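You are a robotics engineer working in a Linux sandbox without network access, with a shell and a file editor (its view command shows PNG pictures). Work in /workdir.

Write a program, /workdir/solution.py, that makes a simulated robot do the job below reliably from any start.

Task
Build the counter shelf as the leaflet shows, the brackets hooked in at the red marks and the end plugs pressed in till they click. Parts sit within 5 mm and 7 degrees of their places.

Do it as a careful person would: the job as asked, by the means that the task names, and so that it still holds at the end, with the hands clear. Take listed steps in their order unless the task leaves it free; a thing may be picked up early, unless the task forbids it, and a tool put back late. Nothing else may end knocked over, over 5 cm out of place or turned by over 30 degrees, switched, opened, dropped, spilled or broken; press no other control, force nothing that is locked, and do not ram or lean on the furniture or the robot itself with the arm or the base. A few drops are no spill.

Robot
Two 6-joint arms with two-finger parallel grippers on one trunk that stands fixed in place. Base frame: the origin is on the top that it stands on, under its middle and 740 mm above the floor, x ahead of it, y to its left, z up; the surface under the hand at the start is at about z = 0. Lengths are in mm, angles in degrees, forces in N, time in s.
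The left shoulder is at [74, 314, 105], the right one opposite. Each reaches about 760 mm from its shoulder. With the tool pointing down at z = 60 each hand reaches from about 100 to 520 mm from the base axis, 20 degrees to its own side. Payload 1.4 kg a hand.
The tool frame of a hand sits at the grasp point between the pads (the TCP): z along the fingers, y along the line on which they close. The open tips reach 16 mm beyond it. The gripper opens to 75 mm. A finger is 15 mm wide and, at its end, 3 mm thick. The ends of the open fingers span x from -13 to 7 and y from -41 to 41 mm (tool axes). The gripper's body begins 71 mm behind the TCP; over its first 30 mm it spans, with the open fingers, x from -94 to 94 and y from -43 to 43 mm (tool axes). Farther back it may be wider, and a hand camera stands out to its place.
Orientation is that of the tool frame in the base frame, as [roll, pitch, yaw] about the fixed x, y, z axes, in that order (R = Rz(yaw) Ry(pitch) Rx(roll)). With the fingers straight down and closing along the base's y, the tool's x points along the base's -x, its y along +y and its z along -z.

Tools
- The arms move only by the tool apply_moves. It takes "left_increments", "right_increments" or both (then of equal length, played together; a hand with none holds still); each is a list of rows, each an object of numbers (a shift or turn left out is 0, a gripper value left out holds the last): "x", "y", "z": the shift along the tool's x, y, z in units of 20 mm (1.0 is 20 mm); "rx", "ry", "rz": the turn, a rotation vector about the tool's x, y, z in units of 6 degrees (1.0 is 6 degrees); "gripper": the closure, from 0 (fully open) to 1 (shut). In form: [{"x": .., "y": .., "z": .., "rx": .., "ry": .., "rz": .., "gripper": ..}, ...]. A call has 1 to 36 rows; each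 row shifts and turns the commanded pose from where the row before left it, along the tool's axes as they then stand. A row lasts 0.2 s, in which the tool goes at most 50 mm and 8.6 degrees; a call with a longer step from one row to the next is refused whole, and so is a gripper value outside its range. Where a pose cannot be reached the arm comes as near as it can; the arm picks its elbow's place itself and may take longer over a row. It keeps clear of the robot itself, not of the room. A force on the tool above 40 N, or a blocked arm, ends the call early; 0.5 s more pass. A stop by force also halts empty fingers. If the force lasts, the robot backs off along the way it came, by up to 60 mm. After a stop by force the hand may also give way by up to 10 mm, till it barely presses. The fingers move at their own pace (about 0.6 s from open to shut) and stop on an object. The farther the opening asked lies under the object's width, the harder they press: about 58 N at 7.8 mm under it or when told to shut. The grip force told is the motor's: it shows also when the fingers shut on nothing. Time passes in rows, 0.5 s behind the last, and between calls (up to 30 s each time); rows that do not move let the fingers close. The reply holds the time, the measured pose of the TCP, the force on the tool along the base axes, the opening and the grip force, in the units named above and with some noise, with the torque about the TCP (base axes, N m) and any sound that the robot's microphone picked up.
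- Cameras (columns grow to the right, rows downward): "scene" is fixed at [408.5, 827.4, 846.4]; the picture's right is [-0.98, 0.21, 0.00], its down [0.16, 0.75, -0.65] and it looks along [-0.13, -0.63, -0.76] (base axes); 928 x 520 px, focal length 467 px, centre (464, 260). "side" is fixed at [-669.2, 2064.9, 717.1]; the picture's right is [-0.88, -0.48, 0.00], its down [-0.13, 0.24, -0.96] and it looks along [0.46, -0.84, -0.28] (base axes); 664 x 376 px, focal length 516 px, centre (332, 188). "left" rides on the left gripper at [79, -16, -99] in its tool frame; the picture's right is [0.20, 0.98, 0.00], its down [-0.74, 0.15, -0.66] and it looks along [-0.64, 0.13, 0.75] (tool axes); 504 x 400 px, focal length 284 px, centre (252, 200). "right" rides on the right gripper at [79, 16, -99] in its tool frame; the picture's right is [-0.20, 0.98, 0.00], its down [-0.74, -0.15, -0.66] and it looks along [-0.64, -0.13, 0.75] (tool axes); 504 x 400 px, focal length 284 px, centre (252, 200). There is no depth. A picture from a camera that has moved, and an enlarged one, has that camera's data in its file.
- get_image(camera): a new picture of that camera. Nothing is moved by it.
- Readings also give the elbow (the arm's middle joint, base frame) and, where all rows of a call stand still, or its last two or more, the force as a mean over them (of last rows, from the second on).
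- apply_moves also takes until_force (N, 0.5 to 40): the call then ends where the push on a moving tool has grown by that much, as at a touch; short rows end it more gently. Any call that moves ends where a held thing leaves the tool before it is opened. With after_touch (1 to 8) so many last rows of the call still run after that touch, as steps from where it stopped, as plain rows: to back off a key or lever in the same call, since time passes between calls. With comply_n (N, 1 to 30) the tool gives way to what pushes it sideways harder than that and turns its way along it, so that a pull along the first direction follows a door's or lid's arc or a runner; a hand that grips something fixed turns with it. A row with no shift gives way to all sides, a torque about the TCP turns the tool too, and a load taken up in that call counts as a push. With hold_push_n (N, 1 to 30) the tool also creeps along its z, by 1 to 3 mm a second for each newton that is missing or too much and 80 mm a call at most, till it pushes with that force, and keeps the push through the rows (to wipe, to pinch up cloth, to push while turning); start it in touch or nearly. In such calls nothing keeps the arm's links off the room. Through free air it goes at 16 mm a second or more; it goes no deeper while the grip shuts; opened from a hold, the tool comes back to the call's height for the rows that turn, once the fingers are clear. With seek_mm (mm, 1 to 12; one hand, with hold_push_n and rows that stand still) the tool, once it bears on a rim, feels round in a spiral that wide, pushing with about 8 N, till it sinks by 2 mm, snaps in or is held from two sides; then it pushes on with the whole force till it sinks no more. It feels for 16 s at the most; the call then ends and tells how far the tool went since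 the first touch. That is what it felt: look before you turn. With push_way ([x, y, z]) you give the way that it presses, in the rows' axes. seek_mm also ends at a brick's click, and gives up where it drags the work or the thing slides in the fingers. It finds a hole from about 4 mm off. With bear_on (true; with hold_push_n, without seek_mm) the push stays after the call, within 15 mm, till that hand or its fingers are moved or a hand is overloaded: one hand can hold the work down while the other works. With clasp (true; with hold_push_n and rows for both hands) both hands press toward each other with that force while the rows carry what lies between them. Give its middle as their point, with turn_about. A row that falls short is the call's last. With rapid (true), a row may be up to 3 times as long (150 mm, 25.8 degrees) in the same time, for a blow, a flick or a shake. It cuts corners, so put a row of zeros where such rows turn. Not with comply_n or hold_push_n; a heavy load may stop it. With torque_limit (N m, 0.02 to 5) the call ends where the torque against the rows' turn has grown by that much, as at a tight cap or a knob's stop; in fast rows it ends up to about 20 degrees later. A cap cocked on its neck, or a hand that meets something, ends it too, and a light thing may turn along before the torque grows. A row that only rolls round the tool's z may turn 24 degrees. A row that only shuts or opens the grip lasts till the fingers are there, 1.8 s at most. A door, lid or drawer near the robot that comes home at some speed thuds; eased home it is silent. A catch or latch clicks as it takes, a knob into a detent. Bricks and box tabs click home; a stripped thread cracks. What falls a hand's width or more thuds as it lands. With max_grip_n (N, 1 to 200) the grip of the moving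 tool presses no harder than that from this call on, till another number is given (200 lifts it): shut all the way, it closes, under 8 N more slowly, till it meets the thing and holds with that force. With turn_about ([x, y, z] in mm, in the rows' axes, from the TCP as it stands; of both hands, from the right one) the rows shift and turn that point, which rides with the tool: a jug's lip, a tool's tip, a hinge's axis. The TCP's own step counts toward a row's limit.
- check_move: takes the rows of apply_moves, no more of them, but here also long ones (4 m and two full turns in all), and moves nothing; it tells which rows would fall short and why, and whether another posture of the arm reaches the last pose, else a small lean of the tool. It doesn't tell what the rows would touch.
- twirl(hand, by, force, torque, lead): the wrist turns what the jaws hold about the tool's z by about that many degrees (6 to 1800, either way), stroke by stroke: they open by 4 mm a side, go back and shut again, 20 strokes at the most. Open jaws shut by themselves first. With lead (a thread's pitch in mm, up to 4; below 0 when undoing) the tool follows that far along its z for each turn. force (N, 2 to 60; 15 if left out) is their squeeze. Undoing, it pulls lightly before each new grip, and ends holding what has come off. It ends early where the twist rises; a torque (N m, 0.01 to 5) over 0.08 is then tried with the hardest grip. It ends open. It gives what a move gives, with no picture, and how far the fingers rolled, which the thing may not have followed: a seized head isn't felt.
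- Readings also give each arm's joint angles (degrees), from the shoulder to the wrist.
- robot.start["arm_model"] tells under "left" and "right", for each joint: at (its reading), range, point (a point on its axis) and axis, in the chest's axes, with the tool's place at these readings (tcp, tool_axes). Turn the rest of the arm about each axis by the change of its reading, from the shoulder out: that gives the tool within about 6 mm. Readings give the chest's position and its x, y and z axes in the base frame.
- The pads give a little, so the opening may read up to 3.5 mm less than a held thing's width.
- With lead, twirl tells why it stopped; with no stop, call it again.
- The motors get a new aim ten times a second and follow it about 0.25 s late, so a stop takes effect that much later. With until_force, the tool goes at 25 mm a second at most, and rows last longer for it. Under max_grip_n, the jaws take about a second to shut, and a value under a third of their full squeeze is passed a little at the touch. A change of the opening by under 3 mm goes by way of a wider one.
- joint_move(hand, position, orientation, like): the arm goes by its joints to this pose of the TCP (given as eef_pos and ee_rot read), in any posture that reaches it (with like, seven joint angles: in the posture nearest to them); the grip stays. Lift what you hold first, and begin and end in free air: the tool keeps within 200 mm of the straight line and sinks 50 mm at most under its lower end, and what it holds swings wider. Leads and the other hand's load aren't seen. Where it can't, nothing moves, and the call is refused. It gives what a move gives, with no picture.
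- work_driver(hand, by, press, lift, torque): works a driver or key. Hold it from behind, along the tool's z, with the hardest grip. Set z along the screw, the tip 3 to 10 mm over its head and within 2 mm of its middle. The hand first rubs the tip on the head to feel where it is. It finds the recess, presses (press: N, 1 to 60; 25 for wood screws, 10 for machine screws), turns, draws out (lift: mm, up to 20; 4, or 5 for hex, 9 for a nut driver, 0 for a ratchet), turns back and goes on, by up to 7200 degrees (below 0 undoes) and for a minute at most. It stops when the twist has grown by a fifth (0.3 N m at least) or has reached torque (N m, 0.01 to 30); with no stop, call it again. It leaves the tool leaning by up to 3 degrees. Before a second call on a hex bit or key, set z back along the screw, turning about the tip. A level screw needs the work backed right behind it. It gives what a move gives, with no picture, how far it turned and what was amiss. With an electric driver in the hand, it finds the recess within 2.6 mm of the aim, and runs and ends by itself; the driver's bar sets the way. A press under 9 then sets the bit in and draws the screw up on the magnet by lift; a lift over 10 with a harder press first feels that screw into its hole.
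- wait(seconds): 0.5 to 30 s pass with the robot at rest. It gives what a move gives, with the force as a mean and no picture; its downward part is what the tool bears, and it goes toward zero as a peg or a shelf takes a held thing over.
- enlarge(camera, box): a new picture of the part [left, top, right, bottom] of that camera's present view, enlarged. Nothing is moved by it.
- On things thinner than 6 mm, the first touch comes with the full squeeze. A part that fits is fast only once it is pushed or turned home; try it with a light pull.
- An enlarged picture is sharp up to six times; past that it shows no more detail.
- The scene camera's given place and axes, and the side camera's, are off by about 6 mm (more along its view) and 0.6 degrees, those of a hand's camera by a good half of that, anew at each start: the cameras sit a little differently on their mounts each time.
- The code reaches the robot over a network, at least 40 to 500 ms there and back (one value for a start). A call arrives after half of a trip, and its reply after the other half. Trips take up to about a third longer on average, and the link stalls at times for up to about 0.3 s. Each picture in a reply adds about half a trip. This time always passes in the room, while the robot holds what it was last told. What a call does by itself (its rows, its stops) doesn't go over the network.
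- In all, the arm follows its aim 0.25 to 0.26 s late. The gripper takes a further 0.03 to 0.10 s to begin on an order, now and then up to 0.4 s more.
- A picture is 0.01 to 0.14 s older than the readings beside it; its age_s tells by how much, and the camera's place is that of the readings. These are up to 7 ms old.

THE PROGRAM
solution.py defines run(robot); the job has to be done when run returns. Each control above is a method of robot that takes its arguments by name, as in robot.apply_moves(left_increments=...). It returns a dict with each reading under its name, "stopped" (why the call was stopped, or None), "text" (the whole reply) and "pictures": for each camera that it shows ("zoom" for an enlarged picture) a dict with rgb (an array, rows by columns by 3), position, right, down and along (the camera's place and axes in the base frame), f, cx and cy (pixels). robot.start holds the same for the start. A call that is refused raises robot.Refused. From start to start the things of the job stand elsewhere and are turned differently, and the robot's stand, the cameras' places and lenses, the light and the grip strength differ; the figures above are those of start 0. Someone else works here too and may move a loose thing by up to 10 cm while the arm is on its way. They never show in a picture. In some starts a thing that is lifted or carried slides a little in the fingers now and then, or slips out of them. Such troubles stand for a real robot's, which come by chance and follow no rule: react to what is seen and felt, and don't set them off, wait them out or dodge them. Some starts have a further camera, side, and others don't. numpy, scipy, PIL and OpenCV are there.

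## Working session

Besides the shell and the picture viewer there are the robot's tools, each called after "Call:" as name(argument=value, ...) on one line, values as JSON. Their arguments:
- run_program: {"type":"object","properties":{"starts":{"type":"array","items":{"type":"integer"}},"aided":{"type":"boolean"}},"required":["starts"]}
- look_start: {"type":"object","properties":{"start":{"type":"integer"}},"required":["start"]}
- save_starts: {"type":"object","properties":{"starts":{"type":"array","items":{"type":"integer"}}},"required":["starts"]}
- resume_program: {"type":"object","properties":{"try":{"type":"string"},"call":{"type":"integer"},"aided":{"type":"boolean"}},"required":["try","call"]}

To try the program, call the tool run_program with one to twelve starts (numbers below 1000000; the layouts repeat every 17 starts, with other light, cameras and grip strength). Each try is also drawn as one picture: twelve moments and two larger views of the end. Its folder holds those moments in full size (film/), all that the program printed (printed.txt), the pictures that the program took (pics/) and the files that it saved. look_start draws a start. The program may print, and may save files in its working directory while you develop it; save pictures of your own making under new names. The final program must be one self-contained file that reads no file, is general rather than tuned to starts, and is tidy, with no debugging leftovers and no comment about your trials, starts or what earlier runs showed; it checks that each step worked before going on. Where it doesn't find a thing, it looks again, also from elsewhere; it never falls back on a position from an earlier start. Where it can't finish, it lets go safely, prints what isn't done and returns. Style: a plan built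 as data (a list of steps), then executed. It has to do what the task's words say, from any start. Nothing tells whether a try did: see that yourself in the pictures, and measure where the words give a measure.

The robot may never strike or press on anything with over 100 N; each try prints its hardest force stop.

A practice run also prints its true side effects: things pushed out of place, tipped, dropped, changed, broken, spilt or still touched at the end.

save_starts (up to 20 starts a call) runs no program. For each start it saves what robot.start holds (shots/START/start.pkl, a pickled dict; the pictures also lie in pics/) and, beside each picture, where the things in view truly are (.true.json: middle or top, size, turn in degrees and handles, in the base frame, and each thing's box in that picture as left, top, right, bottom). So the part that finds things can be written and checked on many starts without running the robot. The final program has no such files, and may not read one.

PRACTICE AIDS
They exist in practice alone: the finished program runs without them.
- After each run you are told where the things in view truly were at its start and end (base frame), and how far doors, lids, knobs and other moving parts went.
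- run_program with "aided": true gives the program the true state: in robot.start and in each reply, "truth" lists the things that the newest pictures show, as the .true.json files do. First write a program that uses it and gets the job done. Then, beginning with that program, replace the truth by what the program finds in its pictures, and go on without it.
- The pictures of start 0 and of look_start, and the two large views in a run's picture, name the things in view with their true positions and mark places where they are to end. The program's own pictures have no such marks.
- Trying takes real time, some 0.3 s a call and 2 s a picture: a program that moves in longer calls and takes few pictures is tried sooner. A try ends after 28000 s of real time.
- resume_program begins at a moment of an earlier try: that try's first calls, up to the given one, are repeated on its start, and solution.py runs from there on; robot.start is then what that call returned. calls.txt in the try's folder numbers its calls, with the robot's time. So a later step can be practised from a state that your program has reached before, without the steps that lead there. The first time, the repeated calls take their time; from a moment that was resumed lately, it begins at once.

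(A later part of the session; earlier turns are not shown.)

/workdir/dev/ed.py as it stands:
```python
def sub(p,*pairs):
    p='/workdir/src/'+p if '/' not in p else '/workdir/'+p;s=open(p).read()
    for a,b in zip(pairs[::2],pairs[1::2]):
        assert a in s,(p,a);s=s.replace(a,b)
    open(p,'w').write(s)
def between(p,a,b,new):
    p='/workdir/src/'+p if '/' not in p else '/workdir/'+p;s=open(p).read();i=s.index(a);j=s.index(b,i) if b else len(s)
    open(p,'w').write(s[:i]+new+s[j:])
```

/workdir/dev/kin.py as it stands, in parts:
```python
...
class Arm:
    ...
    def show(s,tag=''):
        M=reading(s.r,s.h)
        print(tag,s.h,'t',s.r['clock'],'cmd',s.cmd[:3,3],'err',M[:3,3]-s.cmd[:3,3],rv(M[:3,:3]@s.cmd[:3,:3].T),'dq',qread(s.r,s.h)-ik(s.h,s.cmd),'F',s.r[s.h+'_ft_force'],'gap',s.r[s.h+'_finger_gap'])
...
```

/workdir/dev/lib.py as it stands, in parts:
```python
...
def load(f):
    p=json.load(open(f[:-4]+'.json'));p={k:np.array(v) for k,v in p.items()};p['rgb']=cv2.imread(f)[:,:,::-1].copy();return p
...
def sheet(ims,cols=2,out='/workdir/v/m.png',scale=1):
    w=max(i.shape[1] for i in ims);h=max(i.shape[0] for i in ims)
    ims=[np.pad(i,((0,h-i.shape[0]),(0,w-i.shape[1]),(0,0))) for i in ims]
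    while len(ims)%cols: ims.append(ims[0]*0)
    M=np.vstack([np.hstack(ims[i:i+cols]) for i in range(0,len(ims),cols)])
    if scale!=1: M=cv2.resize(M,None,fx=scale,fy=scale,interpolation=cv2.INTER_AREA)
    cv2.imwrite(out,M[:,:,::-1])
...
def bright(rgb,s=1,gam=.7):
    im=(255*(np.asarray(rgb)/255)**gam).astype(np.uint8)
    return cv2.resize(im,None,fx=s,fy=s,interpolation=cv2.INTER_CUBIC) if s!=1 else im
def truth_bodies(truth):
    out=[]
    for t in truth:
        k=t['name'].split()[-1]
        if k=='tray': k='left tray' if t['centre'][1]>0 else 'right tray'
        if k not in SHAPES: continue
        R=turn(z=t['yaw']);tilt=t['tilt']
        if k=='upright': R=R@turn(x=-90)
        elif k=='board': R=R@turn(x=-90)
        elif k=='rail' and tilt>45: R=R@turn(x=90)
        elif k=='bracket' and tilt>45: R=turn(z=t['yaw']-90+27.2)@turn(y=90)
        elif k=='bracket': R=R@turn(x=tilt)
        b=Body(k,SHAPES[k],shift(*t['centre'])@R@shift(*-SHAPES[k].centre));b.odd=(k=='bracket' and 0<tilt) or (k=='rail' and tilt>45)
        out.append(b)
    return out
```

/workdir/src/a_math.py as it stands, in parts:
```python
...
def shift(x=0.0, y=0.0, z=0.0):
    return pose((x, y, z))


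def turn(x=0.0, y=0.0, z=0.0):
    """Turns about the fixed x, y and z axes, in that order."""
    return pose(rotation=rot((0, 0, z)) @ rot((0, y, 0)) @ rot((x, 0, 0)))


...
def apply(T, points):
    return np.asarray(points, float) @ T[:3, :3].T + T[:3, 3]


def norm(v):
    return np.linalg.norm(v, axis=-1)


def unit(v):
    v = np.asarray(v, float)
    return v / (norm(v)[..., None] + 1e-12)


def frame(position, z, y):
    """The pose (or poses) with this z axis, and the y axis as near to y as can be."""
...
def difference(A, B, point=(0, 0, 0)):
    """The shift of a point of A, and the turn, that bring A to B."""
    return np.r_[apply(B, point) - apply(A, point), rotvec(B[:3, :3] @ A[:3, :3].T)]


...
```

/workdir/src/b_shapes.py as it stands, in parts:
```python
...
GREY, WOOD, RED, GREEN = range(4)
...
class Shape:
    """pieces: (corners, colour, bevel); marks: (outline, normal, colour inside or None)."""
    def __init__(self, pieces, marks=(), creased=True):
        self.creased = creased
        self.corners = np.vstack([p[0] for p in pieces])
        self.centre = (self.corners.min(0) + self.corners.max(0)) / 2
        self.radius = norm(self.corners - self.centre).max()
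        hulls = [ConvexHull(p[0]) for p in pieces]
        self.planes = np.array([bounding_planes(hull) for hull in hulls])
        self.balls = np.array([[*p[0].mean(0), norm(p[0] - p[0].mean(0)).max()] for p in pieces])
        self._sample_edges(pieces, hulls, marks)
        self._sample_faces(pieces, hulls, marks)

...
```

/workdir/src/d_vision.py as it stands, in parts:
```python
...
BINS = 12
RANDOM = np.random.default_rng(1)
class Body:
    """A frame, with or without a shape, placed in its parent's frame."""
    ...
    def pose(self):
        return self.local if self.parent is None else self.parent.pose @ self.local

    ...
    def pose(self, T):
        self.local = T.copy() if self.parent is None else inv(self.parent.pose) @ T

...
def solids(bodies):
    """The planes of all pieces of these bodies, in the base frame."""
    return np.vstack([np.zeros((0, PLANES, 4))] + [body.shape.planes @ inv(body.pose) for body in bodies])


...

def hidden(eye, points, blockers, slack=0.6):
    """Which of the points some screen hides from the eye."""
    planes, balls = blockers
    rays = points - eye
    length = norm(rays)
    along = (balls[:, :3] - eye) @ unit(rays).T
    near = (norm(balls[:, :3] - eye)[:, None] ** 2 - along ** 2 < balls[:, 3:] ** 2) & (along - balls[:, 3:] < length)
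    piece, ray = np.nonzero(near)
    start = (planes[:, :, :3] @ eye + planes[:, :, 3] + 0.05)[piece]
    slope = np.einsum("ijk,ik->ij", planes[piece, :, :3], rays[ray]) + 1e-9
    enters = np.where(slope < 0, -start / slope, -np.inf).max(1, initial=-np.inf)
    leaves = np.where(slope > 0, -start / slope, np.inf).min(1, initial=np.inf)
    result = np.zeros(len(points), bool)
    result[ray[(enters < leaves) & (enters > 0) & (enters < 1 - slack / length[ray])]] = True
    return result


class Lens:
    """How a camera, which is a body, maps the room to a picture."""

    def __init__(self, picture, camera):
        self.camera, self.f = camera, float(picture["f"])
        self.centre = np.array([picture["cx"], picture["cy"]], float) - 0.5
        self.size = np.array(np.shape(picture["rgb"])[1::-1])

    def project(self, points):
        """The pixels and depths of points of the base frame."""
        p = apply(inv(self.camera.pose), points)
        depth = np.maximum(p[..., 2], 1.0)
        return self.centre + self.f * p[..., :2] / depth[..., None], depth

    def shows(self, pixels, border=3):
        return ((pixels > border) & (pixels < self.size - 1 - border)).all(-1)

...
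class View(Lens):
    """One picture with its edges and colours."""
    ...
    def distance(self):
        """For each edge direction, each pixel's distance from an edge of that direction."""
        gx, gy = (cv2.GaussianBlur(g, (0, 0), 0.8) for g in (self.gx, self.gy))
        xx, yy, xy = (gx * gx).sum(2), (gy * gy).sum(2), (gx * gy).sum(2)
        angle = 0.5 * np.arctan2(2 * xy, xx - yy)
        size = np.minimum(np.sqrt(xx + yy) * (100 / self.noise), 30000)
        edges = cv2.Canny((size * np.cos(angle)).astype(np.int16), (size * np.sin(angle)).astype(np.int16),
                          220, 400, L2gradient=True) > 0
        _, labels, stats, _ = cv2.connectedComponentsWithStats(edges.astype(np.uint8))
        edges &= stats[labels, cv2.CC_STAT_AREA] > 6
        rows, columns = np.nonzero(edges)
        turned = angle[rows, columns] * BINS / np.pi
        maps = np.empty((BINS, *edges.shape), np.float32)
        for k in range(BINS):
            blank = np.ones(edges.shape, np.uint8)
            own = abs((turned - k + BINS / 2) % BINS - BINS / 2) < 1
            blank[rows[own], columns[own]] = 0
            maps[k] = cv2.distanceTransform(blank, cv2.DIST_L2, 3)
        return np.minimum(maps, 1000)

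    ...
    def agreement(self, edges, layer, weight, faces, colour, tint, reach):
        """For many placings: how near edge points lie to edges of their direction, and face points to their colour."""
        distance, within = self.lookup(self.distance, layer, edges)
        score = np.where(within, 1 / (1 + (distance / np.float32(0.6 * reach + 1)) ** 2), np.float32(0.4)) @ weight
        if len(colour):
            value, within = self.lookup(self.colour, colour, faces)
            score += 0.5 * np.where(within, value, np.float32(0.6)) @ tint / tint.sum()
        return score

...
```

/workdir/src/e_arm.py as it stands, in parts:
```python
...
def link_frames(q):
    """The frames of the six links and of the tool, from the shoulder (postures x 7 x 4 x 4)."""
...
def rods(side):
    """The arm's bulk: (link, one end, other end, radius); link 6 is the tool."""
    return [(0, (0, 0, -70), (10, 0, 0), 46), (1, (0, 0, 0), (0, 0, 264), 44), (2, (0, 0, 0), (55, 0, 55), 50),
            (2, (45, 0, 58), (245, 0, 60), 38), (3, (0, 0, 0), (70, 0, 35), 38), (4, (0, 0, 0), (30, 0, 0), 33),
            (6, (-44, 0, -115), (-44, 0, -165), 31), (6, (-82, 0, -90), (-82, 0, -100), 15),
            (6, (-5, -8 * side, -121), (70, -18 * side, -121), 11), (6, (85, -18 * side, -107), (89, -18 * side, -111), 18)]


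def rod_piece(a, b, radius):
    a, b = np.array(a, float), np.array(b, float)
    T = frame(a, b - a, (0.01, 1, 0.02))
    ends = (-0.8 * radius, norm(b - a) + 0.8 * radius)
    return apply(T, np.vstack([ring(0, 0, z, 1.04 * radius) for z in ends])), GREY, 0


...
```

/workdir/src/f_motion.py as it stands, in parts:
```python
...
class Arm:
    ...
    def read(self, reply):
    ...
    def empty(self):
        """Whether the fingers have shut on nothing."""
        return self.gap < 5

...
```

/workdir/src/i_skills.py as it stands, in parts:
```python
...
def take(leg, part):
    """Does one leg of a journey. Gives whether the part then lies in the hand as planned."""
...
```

```bash
cd /workdir && export OMP_NUM_THREADS=1 && cat > /tmp/e1.py <<'E'
exec(open('/workdir/dev/ed.py').read())
between('d_vision.py','def hidden(','class Lens:','''def first_hit(eye, points, blockers):
    """For each point, how far from the eye the first screen lies on the way to it."""
    planes, balls = blockers
    rays, length = unit(points - eye), norm(points - eye)
    along = (balls[:, :3] - eye) @ rays.T
    near = (norm(balls[:, :3] - eye)[:, None] ** 2 - along ** 2 < balls[:, 3:] ** 2) & (along - balls[:, 3:] < length)
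    piece, ray = np.nonzero(near)
    start = (planes[:, :, :3] @ eye + planes[:, :, 3] + 0.05)[piece]
    slope = np.einsum("ijk,ik->ij", planes[piece, :, :3], rays[ray]) + 1e-9
    enters = np.where(slope < 0, -start / slope, -np.inf).max(1, initial=-np.inf)
    leaves = np.where(slope > 0, -start / slope, np.inf).min(1, initial=np.inf)
    hits = (enters < leaves) & (enters > 0)
    np.minimum.at(length, ray[hits], enters[hits])
    return length


def hidden(eye, points, blockers, slack=0.6):
    return first_hit(eye, points, blockers) < norm(points - eye) - slack


''')
sub('d_vision.py','''        maps = np.empty((BINS, *edges.shape), np.float32)''','''        maps = np.empty((BINS, *edges.shape), np.uint8)''',
'''            maps[k] = cv2.distanceTransform(blank, cv2.DIST_L2, 3)
        return np.minimum(maps, 1000)''','''            maps[k] = np.minimum(3 * cv2.distanceTransform(blank, cv2.DIST_L2, 3) + 0.5, 255)
        return maps''',
'''each pixel's distance from an edge of that direction."""''','''each pixel's distance from an edge of that direction, in thirds of a pixel."""''',
'np.float32(0.6 * reach + 1)','np.float32(1.8 * reach + 3)')
sub('b_shapes.py','''        self.creased = creased
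''','''        self.pieces, self.marks, self.creased = pieces, marks, creased
''')
E
python3 /tmp/e1.py && cat > src/g_xsurvey.py <<'E'
# ---------------------------------------------------------------------------
# Finding things: many placings of a shape are tried against several pictures
# ---------------------------------------------------------------------------

STOCK = {"upright": 2, "board": 2, "rail": 2, "bracket": 4, "plug": 2}


def holders(kind, tray):
    """Where a tray's holders would keep the parts of a kind."""
    s = 1 if tray == "left tray" else -1
    return {"upright": [shift(78 * s, -140, 28) @ turn(x=-90)],
            "board": [pose((-83 * s, 0, 56), rot(120 * unit((-1, s, -s))))],
            "rail": [shift(-25 * s, 20, 18) @ turn(z=90)],
            "bracket": [shift(25 * s, y, 56) for y in (-20, 135)]}.get(kind, [])


@functools.cache
def likeness(kind):
    """The shape to look for. A tray is known by the two large parts in it."""
    pieces, marks = list(SHAPES[kind].pieces), list(SHAPES[kind].marks)
    if "tray" not in kind:
        return SHAPES[kind]
    pieces = [piece for piece in pieces if piece[0][:, 2].max() < 16]
    for part in ("upright", "board"):
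        (T,) = holders(part, kind)
        pieces += [(apply(T, corners), *rest) for corners, *rest in SHAPES[part].pieces]
        marks += [(apply(T, outline), T[:3, :3] @ normal, colour) for outline, normal, colour in SHAPES[part].marks if colour]
    return Shape(pieces, marks)


@functools.cache
def rests(kind):
    """The poses in which a part can lie on a level surface, its middle over the origin."""
    shape, found = SHAPES[kind], [np.eye(4)] * (kind != "board")
    hull, middle = ConvexHull(shape.corners), shape.skin.mean(0)
    for plane in np.unique(hull.equations.round(3), axis=0):
        foot = middle - (plane[:3] @ middle + plane[3] + 0.2) * plane[:3]
        if (hull.equations[:, :3] @ foot + hull.equations[:, 3]).max() < 0 and norm(foot - middle) < 30:
            if all(T[2, :3] @ plane[:3] > -0.99 for T in found):
                found.append(inv(frame((0, 0, 0), -plane[:3], (0.3, 1, 0.2))))
    return [shift(*-apply(T, shape.centre)[:2], -apply(T, shape.corners)[:, 2].min()) @ T for T in found]


def spun(T, twists, centre):
    """Poses turned about a point of theirs and shifted."""
    R, pivot = Rotation.from_rotvec(np.radians(twists[:, 3:])).as_matrix(), T[:, :3, :3] @ centre + T[:, :3, 3]
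    result = T.copy()
    result[:, :3, :3] = R @ T[:, :3, :3]
    result[:, :3, 3] = pivot + twists[:, :3] - result[:, :3, :3] @ centre
    return result


class Shot:
    """A view that is kept, with the robot as it stood in it."""

    STEP = 4

    def __init__(self, view, robot):
        self.view, self.shadows = view, {}
        self.robot = [Body(b.name, b.shape, inv(view.camera.pose) @ b.pose, view.camera) for b in robot]
        columns, rows = np.meshgrid(*(np.arange(0, n, self.STEP) + self.STEP / 2 - 0.5 for n in view.size))
        self.rays = np.dstack([(np.dstack([columns, rows]) - view.centre) / view.f, np.ones(rows.shape)])

    def shadow(self, body):
        """The depth at which a body stands in each part of the picture."""
        C, depth = self.view.camera.pose, np.full(self.rays.shape[:2], 3000, np.float32)
        for corners, planes in zip((p[0] for p in body.shape.pieces), solids([body])):
            pixels, depths = self.view.project(apply(body.pose, corners))
            if depths.max() > 1:
                (left, top), (right, bottom) = np.clip([pixels.min(0) / self.STEP, pixels.max(0) / self.STEP + 1], 0, 999).astype(int)
                rays, part = self.rays[top:bottom, left:right], depth[top:bottom, left:right]
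                own = planes @ C
                slope = np.tensordot(own[:, :3], rays, (1, 2)) + 1e-9
                at = -own[:, 3, None, None] / slope
                enters, leaves = np.where(slope < 0, at, -np.inf).max(0), np.where(slope > 0, at, np.inf).min(0)
                part[:] = np.where((enters < leaves) & (enters > 0), np.minimum(part, enters), part)
        return depth

    def screen(self, things):
        """Takes note of what is known to stand in the picture."""
        self.shadows = {b: self.shadows[b] if b in self.shadows else self.shadow(b) for b in self.robot + things}
        self.depth = cv2.erode(np.min(list(self.shadows.values()), 0), np.ones((3, 3)))[None]
        self.depth = np.min(list(self.shadows.values()), 0)[None]

    def locate(self, p, slack):
        """For points in the camera's frame (3 x ...): their places in the picture's maps, and which of them show."""
        view, z = self.view, np.maximum(p[2], 1)
        u, v = ((p[k] * (view.f / z) + np.float32(view.centre[k] + 0.5)).astype(np.int32) for k in (0, 1))
        shown = (u >= 2) & (u < view.size[0] - 2) & (v >= 2) & (v < view.size[1] - 2)
        shown &= z < self.depth.ravel().take(v // self.STEP * self.depth.shape[2] + u // self.STEP, mode="clip") + slack
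        return v * view.size[0] + u, shown

    def tint(self, points, colour):
        """How well points agree with a colour, and which of them show."""
        at, shown = self.locate(apply(inv(self.view.camera.pose), points).T, 6)
        return self.view.colour[colour].ravel().take(at, mode="clip"), shown

    def rate(self, shape, T, count, reach):
        """For each pose of a shape: how much of it shows, and how much of that lies on edges and has its colour."""
        view, f4 = self.view, np.float32
        M = (inv(view.camera.pose) @ T).astype(f4)
        R, t = M[:, :3, :3].transpose(1, 0, 2), M[:, :3, 3].T[:, :, None]
        eye = -(R * t).sum(0)
        long = np.nonzero(shape.length > min(8, 1.5 * reach))[0]
        k = long[np.linspace(0, len(long) - 1, count).astype(int)]
        p, way = R @ shape.point[k].T.astype(f4) + t, R @ shape.way[k].T.astype(f4)
        front1, front2 = (eye @ n[k].T.astype(f4) > (n * shape.point)[k].sum(1).astype(f4) for n in (shape.n1, shape.n2))
        du, dv = (way[j] - p[j] / p[2] * way[2] for j in (0, 1))
        layer = (np.arctan2(du, -dv) * f4(BINS / np.pi) + f4(BINS + 0.5)).astype(np.int32) % BINS
        at, shown = self.locate(p, 3 + reach)
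        scale = view.f / np.maximum(M[:, 2, 3:], 60)
        weight = np.where(front1 & front2, f4(0.45), front1 | front2) * shown * np.minimum(np.hypot(du, dv), 1)
        distance = view.distance.ravel().take(layer * view.size.prod() + at, mode="clip") / (3 + 2 * reach * scale)
        near = (weight / (1 + distance * distance)).sum(1)
        k = slice(count // 2)
        at, shown = self.locate(R @ shape.skin[k].T.astype(f4) + t, 3 + reach)
        shown &= eye @ shape.skin_normal[k].T.astype(f4) > (shape.skin_normal * shape.skin)[k].sum(1).astype(f4)
        tint = shown * np.where(shape.skin_colour[k] == RED, f4(3), f4(1))
        hue = (view.colour.ravel().take(shape.skin_colour[k] * view.size.prod() + at, mode="clip") * tint).sum(1)
        worth = np.minimum(scale[:, 0] * shape.radius / 25, 1) / count
        return worth * weight.sum(1), worth * near * (0.25 + 0.75 * (hue + 0.7) / (tint.sum(1) + 1))


def rating(shots, shape, T, count, reach):
    """How well poses of a shape agree with all shots."""
    shown, agreed = np.zeros((2, len(T)))
    middles = T[:, :3, :3] @ shape.centre + T[:, :3, 3]
    for shot in shots:
        pixels, depth = shot.view.project(middles)
        index = np.nonzero(shot.view.shows(pixels, -0.5 * shape.radius * shot.view.f / np.maximum(depth, 100)[:, None]))[0]
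        for part in np.array_split(index, 1 + len(index) * count // 100000) if len(index) else ():
            more = shot.rate(shape, T[part], count, reach)
            shown[part], agreed[part] = shown[part] + more[0], agreed[part] + more[1]
    return (agreed + 0.06) / (shown + 0.3)


def distinct(shape, T, scores, apart, count):
    """The best poses that differ by some mm."""
    order = np.argsort(-scores)[:40 * count]
    ends = np.vstack([shape.centre + sign * np.diag(np.ptp(shape.corners, axis=0)) / 2 for sign in (-1, 1)])
    marks = (T[order, :3, :3] @ ends.T + T[order, :3, 3:]).reshape(len(order), -1)
    free, kept = np.ones(len(order), bool), []
    while free.any() and len(kept) < count:
        kept.append(free.argmax())
        free &= abs(marks - marks[kept[-1]]).max(1) > apart
    return order[kept]


def search(shots, shape, T, reach, levels, wobble):
    """The best placings of a shape, from coarse to fine, starting from many poses."""
    count = 36
    while True:
        low = (T[:, 2, :3] @ shape.corners.T).min(1) + T[:, 2, 3]
        scores = rating(shots, shape, T, count, reach) - 0.004 * abs(low[:, None] - levels).min(1)
        if reach < 1:
            best = distinct(shape, T, scores, 9, 8)
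            return T[best], scores[best]
        T = T[distinct(shape, T, scores, reach, 150 if count == 36 else 50)]
        spread = 0.55 * reach * np.r_[1, 1, wobble, np.degrees(np.r_[wobble, wobble, 1] / shape.radius)]
        tries = np.repeat(T, 6000 // len(T), 0)
        T = np.vstack([T, spun(tries, spread * RANDOM.standard_normal((len(tries), 6)), shape.centre)])
        count, reach = min(count + 16, 110), 0.7 * reach
E
cat > dev/s3.py <<'E'
exec(open('/workdir/dev/lib.py').read())
def robot_bodies(v):
    rob=[]
    for (q,gap,B),side,name in zip(v['q'],(1,-1),('left','right')):
        F=B@link_frames(q)[0]
        rob+=[Body('f',FINGERS[s],F[6]@shift(y=s*gap/2)) for s in(-1,1)]+[Body('p',PALM,F[6])]
        rob+=[Body('l',LS[side,k],F[k]) for k in (0,1,2,3,4,6) if k<6 or v['eye']!=name]
    return rob
LS={(side,k):Shape([rod_piece(*r[1:]) for r in rods(side) if r[0]==k]) for side in(1,-1) for k in(0,1,2,3,4,6)}
def mk(v): return Shot(View(dict(rgb=v['rgb'],f=v['f'],cx=v['c'][0],cy=v['c'][1]),Body('c',None,v['C'])),robot_bodies(v))
def fixture_seeds(kind,n):
    lo,hi={'left tray':((250,100,-120),(480,650,-60)),'right tray':((250,-600,-120),(480,-50,-60)),'plinth':((120,-250,0),(400,350,360)),'leaflet':((380,-200,-115),(600,300,-65))}[kind]
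    p=RANDOM.uniform(lo,hi,(n,3));return spun(np.tile(np.eye(4),(n,1,1)),np.c_[p[:,:2],np.zeros((n,3)),p[:,2]],np.zeros(3))
if __name__=='__main__':
  print({k:len(rests(k)) for k in STOCK})
  for n in (7,18,19,20,26,30,31):
    V,T=pickle.load(open(f'/workdir/runs/024_start{n}/survey.pkl','rb'));tr=dict(T)
    for v in V[:7]:
        if v['eye']=='scene' or v['tag']=='over':
            s=mk(v);s.screen([])
            for kind in ('left tray','right tray'):
                if v['eye'] not in('scene',kind.split()[0]): continue
                t=time.process_time();P,sc=search([s],likeness(kind),fixture_seeds(kind,12000),12,np.zeros(1),.1 if v['eye']=='scene' else .6)
                e=[norm(difference(p,tr[kind])[:3]) for p in P];bad=[s for s,x in zip(sc,e) if x>30]
                print(n,v['eye'],kind,difference(P[0],tr[kind]).round(0),sc[0].round(2),'false',np.round(bad[:1],2),f'{time.process_time()-t:.1f}s')
E
python3 dev/s3.py
```

```text
{'upright': 5, 'board': 2, 'rail': 4, 'bracket': 5, 'plug': 10}
7 scene left tray [-15.  -4.   0.  -0.  -0.  -1.] 0.46 false [] 0.5s
7 scene right tray [-27.   8.  -2.   0.   0.  -0.] 0.35 false [0.34] 0.4s
7 left left tray [  6. -16.  -1.  -3.  -0.  -1.] 0.4 false [] 0.3s
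7 left left tray [  5. -13.  -1.  -2.  -0.  -2.] 0.45 false [] 0.3s
7 right right tray [-15.   8.   1.   2.   1.  -2.] 0.4 false [] 0.3s
7 right right tray [-7. -3. -8.  2.  1. -0.] 0.42 false [] 0.3s
18 scene left tray [-3.  1.  0. -0. -0. -0.] 0.49 false [] 0.4s
18 scene right tray [-4.  8. -1.  1. -0.  1.] 0.33 false [] 0.3s
18 left left tray [-6. -1. -1. -1. -0.  1.] 0.42 false [] 0.3s
18 left left tray [ 3.  4.  2. -2. -0.  1.] 0.46 false [] 0.3s
18 right right tray [-11.   6.  -6.   2.   1.  -2.] 0.44 false [] 0.3s
18 right right tray [ -0. -10.   2.   1.   0.  -1.] 0.35 false [] 0.3s
19 scene left tray [ 11. -12.  -2.   2.  -1.   0.] 0.44 false [] 0.4s
19 scene right tray [ 11. -21.  -0.   0.  -0.   0.] 0.32 false [0.31] 0.3s
19 left left tray [ 0.  4. -2.  3. -0.  0.] 0.43 false [] 0.3s
19 left left tray [ -3. -48. -12.  -0.  -2.  -1.] 0.28 false [0.28] 0.3s
19 right right tray [-6. 11. -2.  2.  0. -2.] 0.39 false [] 0.3s
19 right right tray [ -3. -17.  -4.  -2.   0.   0.] 0.38 false [] 0.3s
20 scene left tray [-11.   5.  -1.   2.  -0.  -1.] 0.44 false [] 0.4s
20 scene right tray [-26. -11.   0.  -0.  -0.   4.] 0.29 false [] 0.3s
20 left left tray [-3. 16. -9.  5. -1. -1.] 0.49 false [] 0.3s
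20 left left tray [-11.  93.  -5.   2.  -1.  -5.] 0.29 false [0.29] 0.3s
20 right right tray [-3.  5.  2.  1.  0.  0.] 0.47 false [] 0.3s
20 right right tray [ 6.  2. -5.  1.  1.  1.] 0.37 false [] 0.3s
26 scene left tray [ 14. -30.  -2.   1.  -0.  -0.] 0.42 false [0.42] 0.3s
26 scene right tray [  39. -105.   -1.    0.   -0.   -4.] 0.25 false [0.25] 0.2s
26 left left tray [17. -1. -7. -2.  0. -3.] 0.36 false [] 0.3s
26 left left tray [ 7.  1. -2.  2.  0. -1.] 0.48 false [] 0.3s
26 right right tray [ -1. -11.  -4.  -2.  -0.   2.] 0.39 false [] 0.3s
26 right right tray [ 5. 11. -0. -0. -0.  2.] 0.37 false [] 0.2s
30 scene left tray [68. -8. -1.  0.  0.  3.] 0.29 false [0.29] 0.3s
30 scene right tray [ 1. -6. -1. -1.  0. -1.] 0.47 false [] 0.2s
30 left left tray [  1. -12.   5.  -1.   0.  -1.] 0.44 false [] 0.2s
30 left left tray [12. -3. -5.  2. -0. -1.] 0.36 false [] 0.3s
30 right right tray [ 9. -4.  4.  0. -1. -2.] 0.45 false [] 0.3s
30 right right tray [-4.  3. -3. -0. -0. -1.] 0.36 false [] 0.3s
31 scene left tray [115.  11.  -0.   1.  -0.   7.] 0.29 false [0.29] 0.3s
31 scene right tray [ 2.  1.  1. -1. -0.  0.] 0.41 false [] 0.3s
31 left left tray [  9. -14.   2.  -1.  -0.  -1.] 0.43 false [] 0.3s
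31 left left tray [12. -5.  9.  1. -0. -1.] 0.42 false [] 0.3s
31 right right tray [ 2. -5.  2. -1. -1.  2.] 0.44 false [] 0.3s
31 right right tray [ 37.  -1. -10.   3.   0.   1.] 0.32 false [0.32] 0.3s
```

```bash
cd /workdir && export OMP_NUM_THREADS=1 && cat > dev/s4.py <<'E'
__name__='x';exec(open('/workdir/dev/s3.py').read())
def seeds(shots,things,kind,count):
    shape,R=SHAPES[kind],np.array(rests(kind));n=120000
    trays=[b for b in things if 'tray' in b.name]
    xy=np.array([b.middle[:2] for b in trays])[RANDOM.integers(2,size=n)]+RANDOM.uniform((-330,-260),(250,260),(n,2))
    level=np.zeros(n)
    for b in things:
        if 'tray' in b.name: level[(abs(apply(inv(b.pose),np.c_[xy,level])[:,:2])<(110,170)).all(1)]=8
    k=RANDOM.integers(len(R),size=n)
    if kind=='plug': k*=RANDOM.random(n)<.3
    mid=np.c_[xy,level]+(R[:,:3,:3]@shape.centre+R[:,:3,3])[k]
    tot=w=0
    for s in shots:
        c,sh=s.tint(mid,shape.skin_colour[0]);tot=tot+c*sh;w=w+sh
    g=(tot/(w+.5))**5+1e-9
    i=RANDOM.choice(n,count,p=g/g.sum())
    T=spun(R[k[i]],np.c_[xy[i],level[i],np.zeros((count,2)),RANDOM.uniform(0,360,count)],shape.centre)
    return np.vstack([T]+[[b.pose@h for b in trays for h in holders(kind,b.name)]]*(kind!='plug'))
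for n in map(int,sys.argv[1:]):
    V,T=pickle.load(open(f'/workdir/runs/024_start{n}/survey.pkl','rb'))
    al=[Body(k,SHAPES[k],p) for k,p in T];things=[b for b in al if b.name not in('rail','bracket','plug')]
    shots=[mk(v) for v in V if v['tag'] in('zoom','part')]
    for kind,cnt,reach in(('rail',8000,8),('bracket',40000,7),('plug',40000,4)):
        t=time.process_time()
        for s in shots: s.screen(things)
        P,sc=search(shots,SHAPES[kind],seeds(shots,things,kind,cnt),reach,np.array([0,8,10]),.6)
        true=[b for b in al if b.name==kind];things+=true
        print(n,kind,f'{time.process_time()-t:.1f}s','true',rating(shots,SHAPES[kind],np.array([b.pose for b in true]),110,.9))
        for p,s in zip(P,sc):
            m=apply(p,SHAPES[kind].centre);b=min(true,key=lambda b:norm(b.middle-m));d=difference(p,b.pose,b.centre)
            print('     ',m.round(),f'{s:.2f}',true.index(b),f'{norm(d[:3]):.0f}mm {norm(d[3:]):.0f}deg')
E
python3 dev/s4.py 19 20
```

```text
19 rail 1.2s true [0.45 0.62]
      [ 401. -292.   25.] 0.64 1 0mm 1deg
      [ 400. -292.   25.] 0.62 1 1mm 180deg
      [ 415. -292.   25.] 0.60 1 14mm 2deg
19 bracket 1.1s true [0.6  0.55 0.6  0.6 ]
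      [313. 383.  34.] 0.62 0 0mm 1deg
      [ 484. -242.   22.] 0.62 3 1mm 1deg
19 plug 0.8s true [0.46 0.37]
      [506. 301.  19.] 0.50 0 351mm 100deg
      [296. 583.  13.] 0.50 0 1mm 179deg
      [296. 583.  12.] 0.49 0 1mm 2deg
20 rail 1.4s true [0.49 0.42]
      [401. 385.  24.] 0.50 0 1mm 3deg
      [403. 384.  23.] 0.50 0 1mm 180deg
20 bracket 1.1s true [0.59 0.53 0.57 0.56]
      [313. 333.  35.] 0.59 0 0mm 1deg
      [ 315. -296.   35.] 0.57 2 0mm 0deg
20 plug 0.9s true [0.47 0.44]
      [245. 388.  20.] 0.51 0 1mm 176deg
      [245. 388.  20.] 0.50 0 1mm 7deg
```

```bash
cd /workdir && export OMP_NUM_THREADS=1 && cat > dev/s5.py <<'E'
__name__='x';exec(open('/workdir/dev/s3.py').read())
ims=[]
for n,pts in((20,[(246,387,20),(276,-335,20)]),(19,[(506,301,19),(104,-189,12)])):
  V,T=pickle.load(open(f'/workdir/runs/024_start{n}/survey.pkl','rb'))
  for p in pts:
    row=[]
    for v in V:
        if v['tag'] in('zoom','part'):
            s=mk(v);(px,),(d,)=s.view.project([p])
            if s.view.shows(px[None])[0]:
                w=int(90*s.view.f/d);row.append(cv2.resize(bright(cv2.getRectSubPix(v['rgb'],(w,w),tuple(px))),(200,200),interpolation=cv2.INTER_CUBIC))
    ims+=(row+[row[0]*0]*5)[:5]
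sheet(ims,5)
E
python3 dev/s5.py
```

```text
(no output)
```

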